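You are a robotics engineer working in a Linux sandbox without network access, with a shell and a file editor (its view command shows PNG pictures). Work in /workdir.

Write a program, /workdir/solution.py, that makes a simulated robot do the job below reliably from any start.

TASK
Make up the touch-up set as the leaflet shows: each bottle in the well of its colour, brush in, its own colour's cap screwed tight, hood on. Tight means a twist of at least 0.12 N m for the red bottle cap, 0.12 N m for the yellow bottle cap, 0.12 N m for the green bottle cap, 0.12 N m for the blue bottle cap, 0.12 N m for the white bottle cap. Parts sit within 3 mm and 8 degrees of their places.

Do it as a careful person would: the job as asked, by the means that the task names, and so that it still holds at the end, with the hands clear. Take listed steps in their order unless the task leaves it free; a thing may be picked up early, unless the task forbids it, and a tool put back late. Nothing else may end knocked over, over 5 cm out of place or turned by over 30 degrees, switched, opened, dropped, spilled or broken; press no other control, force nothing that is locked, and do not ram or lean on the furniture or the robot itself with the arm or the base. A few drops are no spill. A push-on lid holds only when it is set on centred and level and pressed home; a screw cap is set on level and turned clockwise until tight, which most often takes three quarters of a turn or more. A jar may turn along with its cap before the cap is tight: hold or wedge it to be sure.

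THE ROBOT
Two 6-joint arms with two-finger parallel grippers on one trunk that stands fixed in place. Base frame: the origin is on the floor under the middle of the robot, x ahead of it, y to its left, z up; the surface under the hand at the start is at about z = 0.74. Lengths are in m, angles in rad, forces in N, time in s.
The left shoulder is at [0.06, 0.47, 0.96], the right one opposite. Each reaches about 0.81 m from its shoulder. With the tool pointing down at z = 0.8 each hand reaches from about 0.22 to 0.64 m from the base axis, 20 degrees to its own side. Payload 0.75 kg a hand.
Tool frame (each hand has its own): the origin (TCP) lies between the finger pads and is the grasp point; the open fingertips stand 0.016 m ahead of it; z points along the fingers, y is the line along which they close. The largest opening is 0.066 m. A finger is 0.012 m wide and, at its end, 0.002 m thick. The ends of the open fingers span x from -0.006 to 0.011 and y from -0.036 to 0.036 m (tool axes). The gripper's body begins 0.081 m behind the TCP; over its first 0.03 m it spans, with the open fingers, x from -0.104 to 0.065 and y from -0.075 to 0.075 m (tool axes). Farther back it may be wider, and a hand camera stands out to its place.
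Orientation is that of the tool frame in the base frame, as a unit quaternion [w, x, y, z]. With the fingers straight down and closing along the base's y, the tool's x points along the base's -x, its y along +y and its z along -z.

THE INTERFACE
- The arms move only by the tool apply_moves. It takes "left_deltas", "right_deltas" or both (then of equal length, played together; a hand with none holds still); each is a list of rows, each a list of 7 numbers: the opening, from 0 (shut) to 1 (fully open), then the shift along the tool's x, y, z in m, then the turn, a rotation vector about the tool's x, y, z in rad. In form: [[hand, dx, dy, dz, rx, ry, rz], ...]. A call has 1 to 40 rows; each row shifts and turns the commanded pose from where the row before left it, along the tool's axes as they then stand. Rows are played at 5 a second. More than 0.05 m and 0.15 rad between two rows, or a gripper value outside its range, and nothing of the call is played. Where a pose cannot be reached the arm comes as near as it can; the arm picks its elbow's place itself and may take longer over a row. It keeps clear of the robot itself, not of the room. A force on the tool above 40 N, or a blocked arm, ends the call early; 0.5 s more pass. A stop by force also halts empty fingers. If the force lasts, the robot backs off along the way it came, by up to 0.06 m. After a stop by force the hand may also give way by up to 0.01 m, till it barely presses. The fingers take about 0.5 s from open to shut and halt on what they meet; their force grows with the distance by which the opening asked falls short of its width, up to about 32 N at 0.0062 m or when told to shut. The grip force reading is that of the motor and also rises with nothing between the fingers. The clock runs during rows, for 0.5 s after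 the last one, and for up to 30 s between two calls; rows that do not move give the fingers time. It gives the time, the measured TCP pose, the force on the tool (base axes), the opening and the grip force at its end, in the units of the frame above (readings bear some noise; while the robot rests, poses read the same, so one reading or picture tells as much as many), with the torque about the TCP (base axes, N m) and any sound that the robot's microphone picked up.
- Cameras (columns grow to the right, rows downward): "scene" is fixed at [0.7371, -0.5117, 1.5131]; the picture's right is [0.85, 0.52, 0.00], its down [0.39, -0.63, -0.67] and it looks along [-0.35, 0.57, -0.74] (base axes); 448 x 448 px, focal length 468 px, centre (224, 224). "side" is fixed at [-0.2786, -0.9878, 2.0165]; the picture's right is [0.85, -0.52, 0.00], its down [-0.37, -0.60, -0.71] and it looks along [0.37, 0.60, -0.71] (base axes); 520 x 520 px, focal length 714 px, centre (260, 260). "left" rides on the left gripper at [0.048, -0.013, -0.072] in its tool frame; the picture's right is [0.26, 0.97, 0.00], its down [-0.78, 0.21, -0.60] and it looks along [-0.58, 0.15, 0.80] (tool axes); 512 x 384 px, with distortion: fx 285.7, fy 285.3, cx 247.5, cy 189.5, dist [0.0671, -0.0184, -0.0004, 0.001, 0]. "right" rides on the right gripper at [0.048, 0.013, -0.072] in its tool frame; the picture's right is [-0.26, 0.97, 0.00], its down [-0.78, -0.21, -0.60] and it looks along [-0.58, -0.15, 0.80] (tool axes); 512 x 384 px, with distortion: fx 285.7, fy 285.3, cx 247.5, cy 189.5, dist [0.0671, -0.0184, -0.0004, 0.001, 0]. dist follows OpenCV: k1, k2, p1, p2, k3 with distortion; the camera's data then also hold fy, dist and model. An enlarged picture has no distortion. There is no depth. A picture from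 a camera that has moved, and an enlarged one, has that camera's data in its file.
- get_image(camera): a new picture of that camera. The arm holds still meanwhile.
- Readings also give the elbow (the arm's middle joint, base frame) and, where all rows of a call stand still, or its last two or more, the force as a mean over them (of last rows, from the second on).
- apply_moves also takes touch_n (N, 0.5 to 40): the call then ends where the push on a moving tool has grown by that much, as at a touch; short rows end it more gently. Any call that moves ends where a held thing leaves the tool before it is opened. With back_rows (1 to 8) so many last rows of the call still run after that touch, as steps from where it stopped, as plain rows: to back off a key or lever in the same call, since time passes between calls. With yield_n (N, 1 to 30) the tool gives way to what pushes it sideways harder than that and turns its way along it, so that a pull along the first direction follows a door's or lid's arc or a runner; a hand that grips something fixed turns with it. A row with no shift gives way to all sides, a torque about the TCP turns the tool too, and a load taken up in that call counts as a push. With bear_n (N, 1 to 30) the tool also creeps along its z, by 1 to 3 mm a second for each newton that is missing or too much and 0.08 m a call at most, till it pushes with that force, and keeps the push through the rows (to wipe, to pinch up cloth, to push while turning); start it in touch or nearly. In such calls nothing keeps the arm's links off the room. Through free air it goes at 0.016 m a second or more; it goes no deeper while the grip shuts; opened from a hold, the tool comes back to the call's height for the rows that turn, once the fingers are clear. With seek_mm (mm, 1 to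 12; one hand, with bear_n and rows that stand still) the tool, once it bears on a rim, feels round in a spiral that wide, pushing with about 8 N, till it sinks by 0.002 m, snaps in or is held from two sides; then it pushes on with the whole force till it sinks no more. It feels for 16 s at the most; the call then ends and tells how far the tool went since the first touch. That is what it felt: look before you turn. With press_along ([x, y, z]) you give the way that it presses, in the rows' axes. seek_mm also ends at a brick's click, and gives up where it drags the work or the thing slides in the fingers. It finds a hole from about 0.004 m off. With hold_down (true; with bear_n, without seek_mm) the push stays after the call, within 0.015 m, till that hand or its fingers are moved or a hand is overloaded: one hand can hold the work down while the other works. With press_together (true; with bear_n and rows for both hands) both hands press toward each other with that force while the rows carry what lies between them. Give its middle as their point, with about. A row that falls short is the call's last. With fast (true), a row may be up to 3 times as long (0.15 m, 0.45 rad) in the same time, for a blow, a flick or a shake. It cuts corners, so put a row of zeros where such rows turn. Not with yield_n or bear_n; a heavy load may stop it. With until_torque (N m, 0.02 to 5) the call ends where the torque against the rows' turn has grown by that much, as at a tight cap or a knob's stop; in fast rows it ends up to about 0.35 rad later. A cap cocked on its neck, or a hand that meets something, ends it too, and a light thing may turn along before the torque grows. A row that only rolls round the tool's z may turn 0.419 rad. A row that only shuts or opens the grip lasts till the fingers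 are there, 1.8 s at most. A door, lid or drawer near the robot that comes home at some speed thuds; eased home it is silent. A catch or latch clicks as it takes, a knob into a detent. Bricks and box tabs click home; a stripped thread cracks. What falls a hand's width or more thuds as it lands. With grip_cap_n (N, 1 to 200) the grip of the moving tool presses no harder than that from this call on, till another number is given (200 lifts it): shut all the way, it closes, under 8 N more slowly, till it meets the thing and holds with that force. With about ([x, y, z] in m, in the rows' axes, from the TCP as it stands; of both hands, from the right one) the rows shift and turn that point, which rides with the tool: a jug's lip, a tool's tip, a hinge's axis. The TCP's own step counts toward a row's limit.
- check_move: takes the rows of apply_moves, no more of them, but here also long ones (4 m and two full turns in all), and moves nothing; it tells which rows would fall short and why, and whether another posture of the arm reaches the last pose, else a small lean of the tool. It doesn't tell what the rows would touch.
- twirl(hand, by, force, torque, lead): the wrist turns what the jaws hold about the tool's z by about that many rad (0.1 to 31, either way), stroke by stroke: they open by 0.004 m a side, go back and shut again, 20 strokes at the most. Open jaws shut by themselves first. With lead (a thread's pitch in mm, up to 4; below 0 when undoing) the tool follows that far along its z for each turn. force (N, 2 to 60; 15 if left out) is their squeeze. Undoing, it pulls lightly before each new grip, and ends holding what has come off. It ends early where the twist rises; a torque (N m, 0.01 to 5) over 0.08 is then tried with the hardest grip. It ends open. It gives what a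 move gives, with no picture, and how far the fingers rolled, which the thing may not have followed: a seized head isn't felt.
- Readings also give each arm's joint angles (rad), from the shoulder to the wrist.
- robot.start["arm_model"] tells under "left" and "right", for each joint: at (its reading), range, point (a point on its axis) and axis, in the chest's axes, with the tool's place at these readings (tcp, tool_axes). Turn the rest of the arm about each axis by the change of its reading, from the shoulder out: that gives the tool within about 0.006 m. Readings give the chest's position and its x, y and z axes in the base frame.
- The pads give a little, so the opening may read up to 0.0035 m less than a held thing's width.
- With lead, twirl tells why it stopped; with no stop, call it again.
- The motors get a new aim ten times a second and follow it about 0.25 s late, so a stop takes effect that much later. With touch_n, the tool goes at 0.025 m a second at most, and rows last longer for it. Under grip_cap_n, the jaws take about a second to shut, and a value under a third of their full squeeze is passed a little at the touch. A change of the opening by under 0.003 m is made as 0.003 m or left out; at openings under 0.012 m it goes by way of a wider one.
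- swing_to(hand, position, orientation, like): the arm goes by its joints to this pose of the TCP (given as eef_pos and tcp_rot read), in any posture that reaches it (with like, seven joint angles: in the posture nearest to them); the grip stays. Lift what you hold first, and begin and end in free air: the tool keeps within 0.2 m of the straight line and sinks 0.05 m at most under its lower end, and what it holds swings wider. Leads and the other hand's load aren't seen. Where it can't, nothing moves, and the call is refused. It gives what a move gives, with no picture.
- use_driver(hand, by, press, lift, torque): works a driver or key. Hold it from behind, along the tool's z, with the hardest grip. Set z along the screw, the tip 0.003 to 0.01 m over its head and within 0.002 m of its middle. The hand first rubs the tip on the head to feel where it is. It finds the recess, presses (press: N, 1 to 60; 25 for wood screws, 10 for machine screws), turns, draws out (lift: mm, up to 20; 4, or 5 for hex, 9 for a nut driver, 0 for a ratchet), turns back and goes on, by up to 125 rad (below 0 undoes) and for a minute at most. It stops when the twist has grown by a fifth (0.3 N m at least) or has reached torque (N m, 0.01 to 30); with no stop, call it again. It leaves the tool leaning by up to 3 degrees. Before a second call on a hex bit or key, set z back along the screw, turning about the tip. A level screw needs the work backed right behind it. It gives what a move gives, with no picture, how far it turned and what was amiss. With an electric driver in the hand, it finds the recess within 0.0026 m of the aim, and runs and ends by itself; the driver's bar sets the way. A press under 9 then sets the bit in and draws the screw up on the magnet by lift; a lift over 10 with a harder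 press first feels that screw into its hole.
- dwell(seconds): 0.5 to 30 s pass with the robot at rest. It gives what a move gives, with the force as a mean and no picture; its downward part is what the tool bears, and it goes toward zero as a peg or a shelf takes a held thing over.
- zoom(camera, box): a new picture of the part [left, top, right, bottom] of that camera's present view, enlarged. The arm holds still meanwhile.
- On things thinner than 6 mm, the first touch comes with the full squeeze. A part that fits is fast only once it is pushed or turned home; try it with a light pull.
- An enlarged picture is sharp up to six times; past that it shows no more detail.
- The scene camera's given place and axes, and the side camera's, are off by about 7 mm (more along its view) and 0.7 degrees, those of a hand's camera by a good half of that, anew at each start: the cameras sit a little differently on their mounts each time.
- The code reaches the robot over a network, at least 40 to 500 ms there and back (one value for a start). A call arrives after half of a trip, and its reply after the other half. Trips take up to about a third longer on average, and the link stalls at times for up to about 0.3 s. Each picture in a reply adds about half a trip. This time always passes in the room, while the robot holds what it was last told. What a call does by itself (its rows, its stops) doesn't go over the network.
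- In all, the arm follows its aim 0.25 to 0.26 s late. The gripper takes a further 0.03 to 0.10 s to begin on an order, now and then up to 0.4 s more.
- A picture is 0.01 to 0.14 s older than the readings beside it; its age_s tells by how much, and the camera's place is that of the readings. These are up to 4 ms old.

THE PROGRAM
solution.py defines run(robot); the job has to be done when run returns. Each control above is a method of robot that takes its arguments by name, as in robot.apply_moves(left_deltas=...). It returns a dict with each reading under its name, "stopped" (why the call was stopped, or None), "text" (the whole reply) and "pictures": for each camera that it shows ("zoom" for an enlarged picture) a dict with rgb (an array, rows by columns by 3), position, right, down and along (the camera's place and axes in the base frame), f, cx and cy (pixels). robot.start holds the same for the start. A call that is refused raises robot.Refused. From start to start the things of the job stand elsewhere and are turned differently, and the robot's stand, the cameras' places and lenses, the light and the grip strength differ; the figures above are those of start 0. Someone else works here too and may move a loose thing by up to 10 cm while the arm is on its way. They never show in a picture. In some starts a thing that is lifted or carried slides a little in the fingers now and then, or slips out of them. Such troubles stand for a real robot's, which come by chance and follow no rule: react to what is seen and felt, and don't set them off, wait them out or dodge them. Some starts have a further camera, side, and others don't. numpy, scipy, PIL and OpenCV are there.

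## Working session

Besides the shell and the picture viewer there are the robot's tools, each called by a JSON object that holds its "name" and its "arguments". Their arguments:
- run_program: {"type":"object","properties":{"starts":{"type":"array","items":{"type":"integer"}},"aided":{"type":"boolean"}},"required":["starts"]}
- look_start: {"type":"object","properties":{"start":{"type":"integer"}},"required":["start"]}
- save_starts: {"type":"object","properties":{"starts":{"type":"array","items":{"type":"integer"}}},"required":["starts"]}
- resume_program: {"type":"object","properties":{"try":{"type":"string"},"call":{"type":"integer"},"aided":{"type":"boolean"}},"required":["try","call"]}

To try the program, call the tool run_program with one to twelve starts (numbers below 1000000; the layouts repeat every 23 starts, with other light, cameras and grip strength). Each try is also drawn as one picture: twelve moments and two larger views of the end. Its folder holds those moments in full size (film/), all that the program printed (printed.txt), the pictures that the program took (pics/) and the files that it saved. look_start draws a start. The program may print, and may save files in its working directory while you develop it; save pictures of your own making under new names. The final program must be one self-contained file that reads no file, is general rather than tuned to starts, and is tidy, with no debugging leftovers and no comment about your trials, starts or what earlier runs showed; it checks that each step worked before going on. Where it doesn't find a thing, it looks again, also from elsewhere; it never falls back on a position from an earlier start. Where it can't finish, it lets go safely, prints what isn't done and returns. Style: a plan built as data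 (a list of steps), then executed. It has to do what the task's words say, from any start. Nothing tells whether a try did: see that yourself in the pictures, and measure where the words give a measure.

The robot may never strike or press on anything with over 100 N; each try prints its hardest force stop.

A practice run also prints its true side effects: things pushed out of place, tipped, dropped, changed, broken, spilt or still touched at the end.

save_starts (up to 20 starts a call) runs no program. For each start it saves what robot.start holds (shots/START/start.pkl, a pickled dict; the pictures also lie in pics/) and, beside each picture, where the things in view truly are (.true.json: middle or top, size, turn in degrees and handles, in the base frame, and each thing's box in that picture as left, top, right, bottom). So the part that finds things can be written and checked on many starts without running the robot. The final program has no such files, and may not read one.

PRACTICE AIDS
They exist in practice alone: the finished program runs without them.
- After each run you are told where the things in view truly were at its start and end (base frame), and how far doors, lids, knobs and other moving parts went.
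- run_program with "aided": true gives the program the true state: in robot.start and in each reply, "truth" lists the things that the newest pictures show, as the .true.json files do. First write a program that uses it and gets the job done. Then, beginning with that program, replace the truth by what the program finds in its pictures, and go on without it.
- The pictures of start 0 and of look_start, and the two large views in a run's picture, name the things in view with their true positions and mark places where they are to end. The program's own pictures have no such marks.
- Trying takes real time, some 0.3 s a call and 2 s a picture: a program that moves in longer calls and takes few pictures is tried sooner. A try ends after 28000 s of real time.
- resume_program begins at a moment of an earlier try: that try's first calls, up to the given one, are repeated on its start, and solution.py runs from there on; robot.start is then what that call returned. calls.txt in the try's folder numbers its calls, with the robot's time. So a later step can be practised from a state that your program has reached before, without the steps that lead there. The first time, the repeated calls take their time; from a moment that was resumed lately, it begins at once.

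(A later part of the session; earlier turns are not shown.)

```bash
cd /workdir && for s in 18 5 6; do echo == $s; grep -E "lower|step|TROUBLE|stroke " runs/022_start$s/log.txt | sed -E 's/^\[[^]]*\] //; s/aside \[[^]]*\] //; s/ w .*//; s/F \[ *[-0-9.]+ +[-0-9.]+ +([-0-9.]+) *\]/F\1/; s/lower //; s/miss //; s/stroke ([-0-9]+) total.*/s\1/; s/ +/ /g' | awk '/^step/{printf "\n%s :: ",$0; next}{printf "%s; ",$0}' | grep -E "cap scr" | cut -c1-520; done; grep -v pic runs/024_start18/log.txt | cut -c1-200 | head -30
```

```text
== 18
step green cap screwed tight :: h 22 [ 0.2 0.2 -2. ] F1.7; h 9 [ 0.2 -0.2 -0.8] F2.9; h -2 [1.7 0.4 4.2] F9.1; h -2 [-0.2 1. 4.4] F3.3; s135; s135; s135; s135; s136; s129; s134; s2; s13; 
step blue cap screwed tight :: h 22 [ 2.1 -1.3 -3.1] F3.3; h 9 [-0.1 0.8 1.3] F3.; h -2 [-0.1 1.7 -0. ] F7.; s127; s127; s128; s128; s128; s128; s41; s3; 
step yellow cap screwed tight :: h 22 [-0.9 -1. -2.8] F1.9; h 9 [ 0.7 -1. -1.3] F3.3; h -2 [1.5 1.4 5.8] F7.3; h 18 [1.7 1.5 1.1] F-4.3; h 9 [ 2.5 0.4 -0.2] F2.8; h -2 [2.4 3.2 5.7] F9.6; h 18 [0.5 1.2 2.5] F-3.9; h 9 [ 1.9 -0.5 -0.4] F2.3; h -2 [0.9 2.1 5.3] F5.9; h -2 [1.3 1.5 0.4] F3.3; s180; s179; s180; s180; s69; s10; 
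step white cap screwed tight :: h 22 [-0.2 -0.4 -0.3] F2.5; h 9 [-1.6 0. -1.1] F-0.1; h -2 [ 1.3 -0.3 0.3] F5.7; s142; s142; s143; s143; s143; s79; s5; 
step red cap screwed tight :: h 22 [-2. 0.7 -0.8] F3.; h 9 [ 0. -2.6 5.8] F9.6; h 30 [-0.6 2.1 -0.6] F-4.9; h 22 [-1.1 0.3 -2.4] F0.9; h 9 [ 0.3 -1.2 -1.4] F2.5; h -2 [ 0.9 -2.4 5.1] F9.5; h 18 [ 1.8 1.1 -1.8] F-4.7; h 9 [ 1.5 -0.4 -2.6] F1.2; h -2 [ 2.7 -2. 5.9] F10.2; h 18 [ 2.7 0.4 -1. ] F-5.3; h 9 [-1.6 -0.5 -1.3] F2.7; h -2 [-1.6 -1.6 5.9] F10.5; h 18 [-0.7 0.9 -0.9] F-4.2; h 9 [ 0.5 1. -0.3] F2.6; h -2 [ 1.3 -1. 6.6] F8.8; h 18 [ 1.2 0.8 -1.6] F-5.1; h 9 [ 1.7 -1.4 -2.5] F2.1; h -2 [ 3. -3.7 6.2] F11.3; h 18 
step red cap screwed tight :: h 22 [ 1.9 -0.4 -0.6] F2.3; h 9 [-0.9 -0.2 -1.8] F2.7; h -2 [ 0.5 -0.7 6.2] F8.7; h 18 [ 0.3 1.5 -2.5] F-4.2; h 9 [-0.1 -0.9 -0.3] F3.; h -2 [ 0. -1.5 5. ] F9.5; h 18 [ 0.9 1. -0.4] F-3.2; h 9 [2.5 0.4 7.6] F8.2; h 30 [ 0.5 1.3 -1.5] F-4.2; h 22 [-1.2 0.7 -0.6] F2.2; h 9 [-2.7 1.1 0.6] F2.2; h -2 [-2.2 -3.3 6.1] F8.4; h 18 [-1.3 1.1 -1.6] F-4.2; h 9 [-0.5 1.6 -2.2] F2.6; h -2 [ 1.2 -0.3 6.5] F8.9; h 18 [0.2 2.9 2.2] F-3.5; h 9 [-2. -1.5 1.1] F2.4; h -2 [-1.4 -1.4 1.6] F4.7; s202; s202;
== 5
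step green cap screwed tight :: h 22 [ 0.7 -1.3 3. ] F3.3; h 9 [ 0.6 2. -0.1] F1.3; h -2 [ 1.5 -1.7 5.6] F9.3; h 18 [-1.3 0.7 -1.9] F-4.2; h 9 [-0.5 -0.9 4.5] F4.7; h -2 [ 0. -1. 6.] F6.5; h 18 [-1.8 0.4 -2.2] F-4.2; h 9 [ 0.2 -0.2 0.8] F2.6; h -2 [ 2.4 -0.7 5.2] F10.2; h 18 [ 1.4 1.2 -1.6] F-4.; h 9 [-0.3 -2.7 5.6] F6.8; h 30 [-3.4 0. 0.4] F-3.8; h 22 [-0.8 2. 2.3] F3.6; h 9 [ 0.4 -0.5 6.7] F5.8; h 10 [0.9 0.9 5.8] F5.9; h -2 [0.5 0.7 5.3] F8.; h 18 [-1.5 2. -0.2] F-3.7; h 9 [-1.5 -1. -2.6] F1.4; h -2 [ 2.1 -0.9 6
step blue cap screwed tight :: h 22 [-2.8 1.9 -3. ] F0.7; h 9 [-2. -1.8 -3.8] F5.5; h -2 [0.8 0.8 7.4] F4.6; h 19 [ 0.1 -1.4 0.5] F-3.9; h 9 [ 0.9 -1.4 -0.5] F1.1; h -2 [-0.2 -0.7 1.4] F5.3; s112; s112; s112; s112; s113; s113; s112; s6; s9; 
step yellow cap screwed tight :: TROUBLE yellow cap screwed tight: the yellow cap is not where it was; 
step white cap screwed tight :: h 22 [ 0.1 -1.9 -0.1] F1.6; h 9 [-0.8 -1. -2.1] F2.; h -2 [ 2.1 -0.8 6. ] F8.3; h 18 [ 0.8 -1.5 1.6] F-4.3; h 9 [ 3.4 -2.5 1.2] F1.7; h -2 [ 1.8 -0.6 2.1] F6.; s97; s98; s98; s98; s98; s98; s98; s98; s36; s6; 
step red cap screwed tight :: h 22 [ 1.4 -0.9 1.2] F2.3; h 9 [-0. 1.5 -1.4] F2.; h -2 [-0.1 -0.9 -0.2] F6.9; s203; s203; s203; s187; s8; 
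step yellow cap screwed tight :: h 22 [-0.2 0.7 -1.5] F3.4; h 9 [-0.4 -0.3 -0.3] F3.; h -2 [-0.5 -0.4 0.3] F6.6; s202; s203; s203; s189; s14; 
== 6
step green cap screwed tight :: h 22 [-0.3 -0.6 -4.4] F1.7; h 9 [-0.7 -0.2 -1.4] F2.6; h -2 [0.6 0.9 5.2] F6.3; h 18 [ 0.8 0.9 -3.6] F-3.9; h 9 [0.8 0.7 2.5] F-2.3; h -2 [-0.5 1.9 0.8] F3.7; s53; s53; s53; s53; s53; s53; s53; s53; s53; s53; s53; s53; s53; s53; s53; s13; 
step blue cap screwed tight :: h 22 [-2.6 -0. -4.9] F2.1; h 9 [-0.5 -0.3 -3.2] F0.9; h -2 [0.6 1.1 0.5] F5.7; s52; s52; s53; s53; s53; s53; s53; s53; s53; s53; s53; s53; s53; s53; s53; s7; s8; 
step yellow cap screwed tight :: h 22 [-0.1 1. -1.8] F2.1; h 9 [ 0.7 0.5 -3.6] F2.8; h -2 [3.2 0.1 4.1] F6.1; h -2 [2.7 0.3 3.2] F1.2; s83; s82; s83; s83; s82; s83; s83; s83; s83; s40; s5; 
step white cap screwed tight :: h 22 [ 1.6 -0.5 1.4] F2.7; h 9 [-0.9 0.7 0.9] F2.7; h -2 [-0.1 0.1 1.1] F3.3; s89; s90; s90; s90; s90; s90; s91; s91; s77; s4; 
step red cap screwed tight :: h 22 [-2.4 1.1 -4. ] F2.8; h 9 [ 1.9 -0.7 6.4] F7.8; h 30 [ 2.9 -1.1 4. ] F-3.; h 22 [ 0.3 0.5 -2.6] F0.4; h 9 [ 1. -0.9 6.8] F7.7; h 30 [ 1. -1.1 3.7] F-2.5; h 22 [ 4.1 -1.2 3. ] F-0.2; h 9 [ 3.7 -0.1 5.2] F9.2; h 30 [ 3.5 -0.1 1.2] F-3.6; h 22 [-2.8 0.9 -1.3] F-0.1; h 9 [-0. -1.6 6.1] F9.5; h 30 [-0.1 -0.8 0.3] F-3.; h 22 [-0.6 2.2 -3.3] F3.; h 9 [1.6 1.7 6.5] F7.9; h 30 [-1.1 0. 2.3] F-2.5; h 22 [ 0.5 -1.7 1.1] F1.; h 9 [ 1.2 -1.4 5.9] F7.3; h 30 [ 1.3 -2.1 0.9] F-3.2; h 22 [ 2.2 2.
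step red cap screwed tight :: h 22 [-1.7 3.1 -5.1] F0.4; h 9 [1.2 0.1 6.1] F7.1; h 30 [ 2.1 -0.2 2.2] F-3.3; h 22 [ 0.2 -1.2 -0.4] F1.9; h 9 [-0.5 -0.9 -0.9] F2.6; h -2 [ 0.2 0.1 -0.3] F4.2; s90; s90; s90; s90; s90; s90; s90; s91; s70; s10; 
[502 1063s cpu1] plan red cap 13.4 left w26 tilt30>30 to [0.483 0.133 0.829] checks 4
[507 1075s cpu1] at grip [ 0.7  0.1  1.5 -0.3  0.3  0.2]
[508 1076s cpu1] take red cap width 24.3 of 26.0 open 42
[513 1084s cpu1] {'name': 'red touch-up bottle', 'centre': [0.487, 0.131, 0.792], 'size': [0.03, 0.03, 0.057], 'yaw': -90.0, 'tilt': 0, 'foot_top_z': [0.764, 0.821]}
[518 1092s cpu1] wiggle from [-1.   1.2  2.9] cap-bottle [-1.  3. 41.] tilts c6.0 b0.0 brush-bottle [ 0.  1. 14.] t2.0 
          to [-0.5 -2.  -0.2] 5s cap-bottle [ 1.  0. 36.] tilts c0.0 b0.0 brush-bottle [ 0.  1. 13.] t0.0 
[524 1097s cpu1] in at once [-0.9 -2.6 -0.5] cap-bottle [ 1.  0. 37.] tilts c1.0 b1.0 brush-bottle [ 0.  1. 13.] t1.0
[528 1100s cpu2] in at once [-0.3 -0.6 -0.6] cap-bottle [ 0.  1. 37.] tilts c1.0 b1.0 brush-bottle [ 0.  1. 13.] t1.0
[532 1104s cpu2] in at once [-2.2  0.1  0.7] cap-bottle [ 0.  1. 37.] tilts c2.0 b2.0 brush-bottle [ 0.  2. 13.] t2.0
[536 1108s cpu2] in at once [-0.4 -3.7 -0.5] cap-bottle [ 0.  0. 37.] tilts c1.0 b1.0 brush-bottle [ 0.  1. 13.] t1.0
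[540 1112s cpu2] in at once [-0.2 -0.1  0.5] cap-bottle [ 0.  2. 37.] tilts c2.0 b2.0 brush-bottle [ 0.  2. 13.] t2.0
[544 1116s cpu2] in at once [-3.4 -0.9  0.1] cap-bottle [-1.  1. 37.] tilts c2.0 b2.0 brush-bottle [-1.  1. 13.] t2.0
[548 1120s cpu2] in at once [ 1.5 -3.9 -0.4] cap-bottle [ 2. -1. 37.] tilts c3.0 b3.0 brush-bottle [ 0.  1. 14.] t3.0
[552 1123s cpu2] in at once [-1.1  1.8  1. ] cap-bottle [-1.  2. 37.] tilts c4.0 b4.0 brush-bottle [-1.  2. 14.] t4.0
[556 1127s cpu2] in at once [-0.6 -3.7  0. ] cap-bottle [ 0.  1. 37.] tilts c1.0 b1.0 brush-bottle [ 0.  1. 13.] t1.0
[560 1131s cpu2] in at once [ 0.7 -1.1  0.1] cap-bottle [ 1.  1. 37.] tilts c2.0 b2.0 brush-bottle [ 0.  1. 13.] t2.0
[564 1135s cpu2] in at once [-0.5  0.1  0.1] cap-bottle [ 0.  2. 37.] tilts c2.0 b2.0 brush-bottle [-1.  2. 13.] t2.0
[568 1138s cpu2] in at once [-0.9 -3.5 -0.6] cap-bottle [ 1.  0. 37.] tilts c0.0 b0.0 brush-bottle [ 0.  1. 13.] t0.0
[572 1142s cpu2] in at once [-0.1 -0.  -0.5] cap-bottle [ 0.  1. 37.] tilts c2.0 b2.0 brush-bottle [ 0.  2. 13.] t2.0
[576 1146s cpu2] in at once [-1.6 -0.5  0.4] cap-bottle [ 0.  1. 37.] tilts c2.0 b2.0 brush-bottle [ 0.  1. 13.] t2.0
[580 1150s cpu2] in at once [ 0.5 -3.8 -0.1] cap-bottle [ 1.  0. 37.] tilts c1.0 b1.0 brush-bottle [ 0.  1. 13.] t1.0
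[584 1154s cpu2] in at once [-0.1  0.8  0.1] cap-bottle [ 0.  1. 37.] tilts c3.0 b3.0 brush-bottle [ 0.  1. 13.] t3.0
[588 1158s cpu2] in at once [-3.3 -0.9  0.2] cap-bottle [ 0.  2. 37.] tilts c2.0 b2.0 brush-bottle [ 0.  2. 13.] t2.0
[592 1161s cpu2] in at once [ 0.1 -1.4 -0.5] cap-bottle [ 1.  0. 37.] tilts c1.0 b1.0 brush-bottle [ 0.  1. 13.] t1.0
[596 1165s cpu2] in at once [-2.5  0.4  0.1] cap-bottle [ 0.  2. 37.] tilts c2.0 b2.0 brush-bottle [ 0.  2. 13.] t2.0
[600 1169s cpu2] in at once [-0.4 -0.9  0.7] cap-bottle [ 0.  1. 37.] tilts c2.0 b2.0 brush-bottle [-1.  1. 13.] t2.0
[604 1173s cpu2] in at once [ 0.9 -0.5  0. ] cap-bottle [ 1.  1. 37.] tilts c2.0 b2.0 brush-bottle [ 0.  2. 13.] t2.0
[608 1176s cpu3] in at once [-1.1  0.2  0. ] cap-bottle [ 0.  1. 37.] tilts c2.0 b2.0 brush-bottle [-1.  2. 13.] t2.0
[612 1180s cpu3] in at once [-0.  -1.1 -0.2] cap-bottle [ 0.  1. 37.] tilts c1.0 b1.0 brush-bottle [ 0.  1. 13.] t1.0
[616 1184s cpu3] in at once [0.3 0.1 0.8] cap-bottle [ 1.  2. 37.] tilts c2.0 b2.0 brush-bottle [ 0.  2. 14.] t2.0
```

```bash
cd /workdir && awk '/step red cap/{f=1} f' runs/022_start6/log.txt | grep -E "load|locate|tray|plan|TROUBLE" | head -24 | cut -c1-200; grep -E "red bottle" runs/022_start6/log.txt | cut -c1-200; grep -B1 -A12 "step a brush into the red" runs/022_start6/log.txt | grep -E "locate" | cut -c1-200
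```

```text
[687 1191s cpu128] plan red cap 20.8 right w26 tilt0>0 to [ 0.413 -0.064  0.765] | left w26 tilt23>22 to [0.587 0.125 0.829] checks 6
[689 1194s cpu129] pic 120 locate red cap 0.62 60 0.39 [ 0.2 -1.2 -0.4  0.   0.1 -1.4] | true-est [ 1.2  7.  -0.3] yaw 8 tilt 0
[695 1201s cpu129] pic 121 load red cap 0.90 69 1 [-0.7 -0.3  1.3 -0.1  0.1  0. ] | true-est [-1.   5.8  1.2] yaw 19 tilt 0
[699 1206s cpu129] plan red cap 10.8 left w26 tilt23>22 to [0.587 0.125 0.829] checks 4
[702 1214s cpu129] pic 122 locate red cap 0.88 65 0.81 [-0.3 -2.6 -0.5 -0.   0.2  3.9] | true-est [-1.1  7.7  0. ] yaw 20 tilt 0
[708 1223s cpu129] pic 123 load red cap 0.98 74 1 [ 1.5  0.4 -1.   0.1 -0.1 -0.1] | true-est [-5.   7.6  1.7] yaw 45 tilt 1
[709 1223s cpu130] pic 124 tray 0.79 28 0.72
[713 1228s cpu130] pic 125 load red cap 0.97 74 1 [0. 0. 0. 0. 0. 0.] | true-est [-4.9  7.3  1. ] yaw 45 tilt 1
[717 1232s cpu130] pic 126 load red cap 0.98 74 1 [ 0. -0.  0.  0. -0.  0.] | true-est [-4.4  7.3  1.5] yaw 45 tilt 1
[721 1236s cpu130] pic 127 load red cap 0.98 74 1 [ 0.  0. -0.  0. -0.  0.] | true-est [-4.3  7.   1.1] yaw 45 tilt 1
[725 1239s cpu130] pic 128 load red cap 0.97 74 1 [ 0. -0. -0.  0. -0.  0.] | true-est [-4.7  7.   1.6] yaw 45 tilt 0
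[729 1243s cpu130] pic 129 load red cap 0.98 74 1 [-0.  0.  0.  0. -0.  0.] | true-est [-4.8  7.3  1.3] yaw 45 tilt 0
[733 1247s cpu130] pic 130 load red cap 0.98 74 1 [-0. -0.  0.  0.  0.  0.] | true-est [-4.9  7.   2. ] yaw 45 tilt 0
[737 1251s cpu131] pic 131 load red cap 0.97 74 1 [ 0. -0. -0.  0. -0.  0.] | true-est [-4.6  6.8  1.2] yaw 45 tilt 0
[741 1255s cpu131] pic 132 load red cap 0.98 74 1 [-0. -0.  0.  0. -0.  0.] | true-est [-4.5  6.6  1.4] yaw 45 tilt 0
[745 1259s cpu131] pic 133 load red cap 0.98 74 1 [ 0.  0. -0.  0. -0.  0.] | true-est [-4.7  7.3  1.4] yaw 45 tilt 1
[749 1263s cpu131] pic 134 load red cap 0.98 74 1 [ 0. -0. -0.  0. -0.  0.] | true-est [-5.  7.  2.] yaw 45 tilt 0
[749 1263s cpu131] TROUBLE red cap screwed tight: the red cap would not go in
[753 1268s cpu131] pic 135 load red cap 0.98 74 1 [-0.   0.   0.1  0.   0.1 -0. ] | true-est [-1.   6.9 -0.5] yaw 20 tilt 0
[764 1285s cpu131] pic 136 locate red bottle 0.84 111 0.79 [ 1.8 -0.4 -0.2  0.1  0.1 -0.6] | true-est [-2.7  6.9  0.2] yaw -90 tilt 0
[764 1285s cpu131] pic 137 locate red cap 0.20 154 0.20 [-5.4  0.1 -0.2 -0.  -0.  -0. ] | true-est [-174.2 -184.2  -58.8] yaw 20 tilt 0
[764 1285s cpu132] pic 138 locate red cap 0.16 192 0.18 [-5.9  0.8 -0.1 -0.  -0.   0. ] | true-est [-173.7 -184.9  -63.9] yaw 20 tilt 0
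[764 1285s cpu132] pic 139 locate brush 0.99 74 0.96 [ 1.5 -0.9 -0.1 -0.   0.   0. ] | true-est [-3.2  6.8  0.4] yaw -51 tilt 0
[766 1288s cpu132] pic 140 tray 0.88 73 0.82
[63 81s cpu13] find red bottle 0.85 of 0.85
[96 153s cpu29] orient red bottle [ nan -0.6 -0.5 -0.5] after 6
[96 153s cpu29]     red bottle None [487. 286. 780.] axis [-0. -0.  1.] true-est [-4.5  6.1 -0.3] yaw 69 tilt 0
[223 354s cpu53] step red bottle into its well
[223 354s cpu53] plan red bottle 10.0 left w30 tilt0>0 to [0.462 0.249 0.78 ] checks 3
[223 354s cpu53] plan red bottle 10.0 left w30 tilt0>0 to [0.462 0.249 0.78 ] checks 3
[223 354s cpu57] plan red bottle 12.8 left w30 tilt30>30 to [0.587 0.123 0.792] checks 4
[226 366s cpu57] pic 56 locate red bottle 0.46 160 0.49 [ 0.3 -1.4 -0.6  0.  -0.1 -4.6] | true-est [-4.8  7.6  0.4] yaw 69 tilt 0
[228 369s cpu58] pic 57 locate red bottle 0.69 145 0.65 [ 0.4 -1.1 -1.3  0.1  0.  -3.3] | true-est [-4.9  7.2  1.1] yaw 69 tilt 0
[231 373s cpu58] take red bottle width 29.2 of 30.0 open 46
[234 382s cpu58] pic 58 load red bottle 0.97 150 1 [1.  0.1 1.8 0.3 0.1 0.1] | true-est [-3.1  6.5  3.1] yaw -90 tilt 1
[241 388s cpu58] pic 60 locate red bottle 0.76 140 0.76 [-1.2  1.8 -1.  -0.1  0.1  0. ] | true-est [-2.7  6.7  1. ] yaw -90 tilt 0
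[242 388s cpu58] orient red bottle [ 4.5 -2.3  nan  nan] after 1
[353 622s cpu117] step a brush into the red bottle
[764 1285s cpu131] pic 136 locate red bottle 0.84 111 0.79 [ 1.8 -0.4 -0.2  0.1  0.1 -0.6] | true-est [-2.7  6.9  0.2] yaw -90 tilt 0
[814 1354s cpu144]     red bottle red [590. 123. 792.] axis [ 0. -0.  1.] true-est [-2.7  6.9  0.2] yaw -90 tilt 0
[994 1635s cpu160]     red bottle red [590. 123. 792.] axis [ 0. -0.  1.] true-est [-3.7  7.9  0.2] yaw -91 tilt 0
[353 622s cpu117] pic 88 locate brush 0.94 47 0.90 [-0.6  0.5  0.4 -0.  -0.   0.1] | true-est [ 0.2  8.5 -0.1] yaw 157 tilt 0
[356 634s cpu121] pic 89 locate brush 0.72 106 0.67 [ 0.7 -0.2 -0.5  0.2 -0.1 -0.6] | true-est [-5.4  5.7 -0.6] yaw -128 tilt 180
[368 658s cpu122] pic 91 locate brush 0.80 110 0.77 [ 2.7  1.2 -0.1 -0.4 -0.1  0.2] | true-est [-4.6  5.   0.1] yaw -89 tilt 90
```

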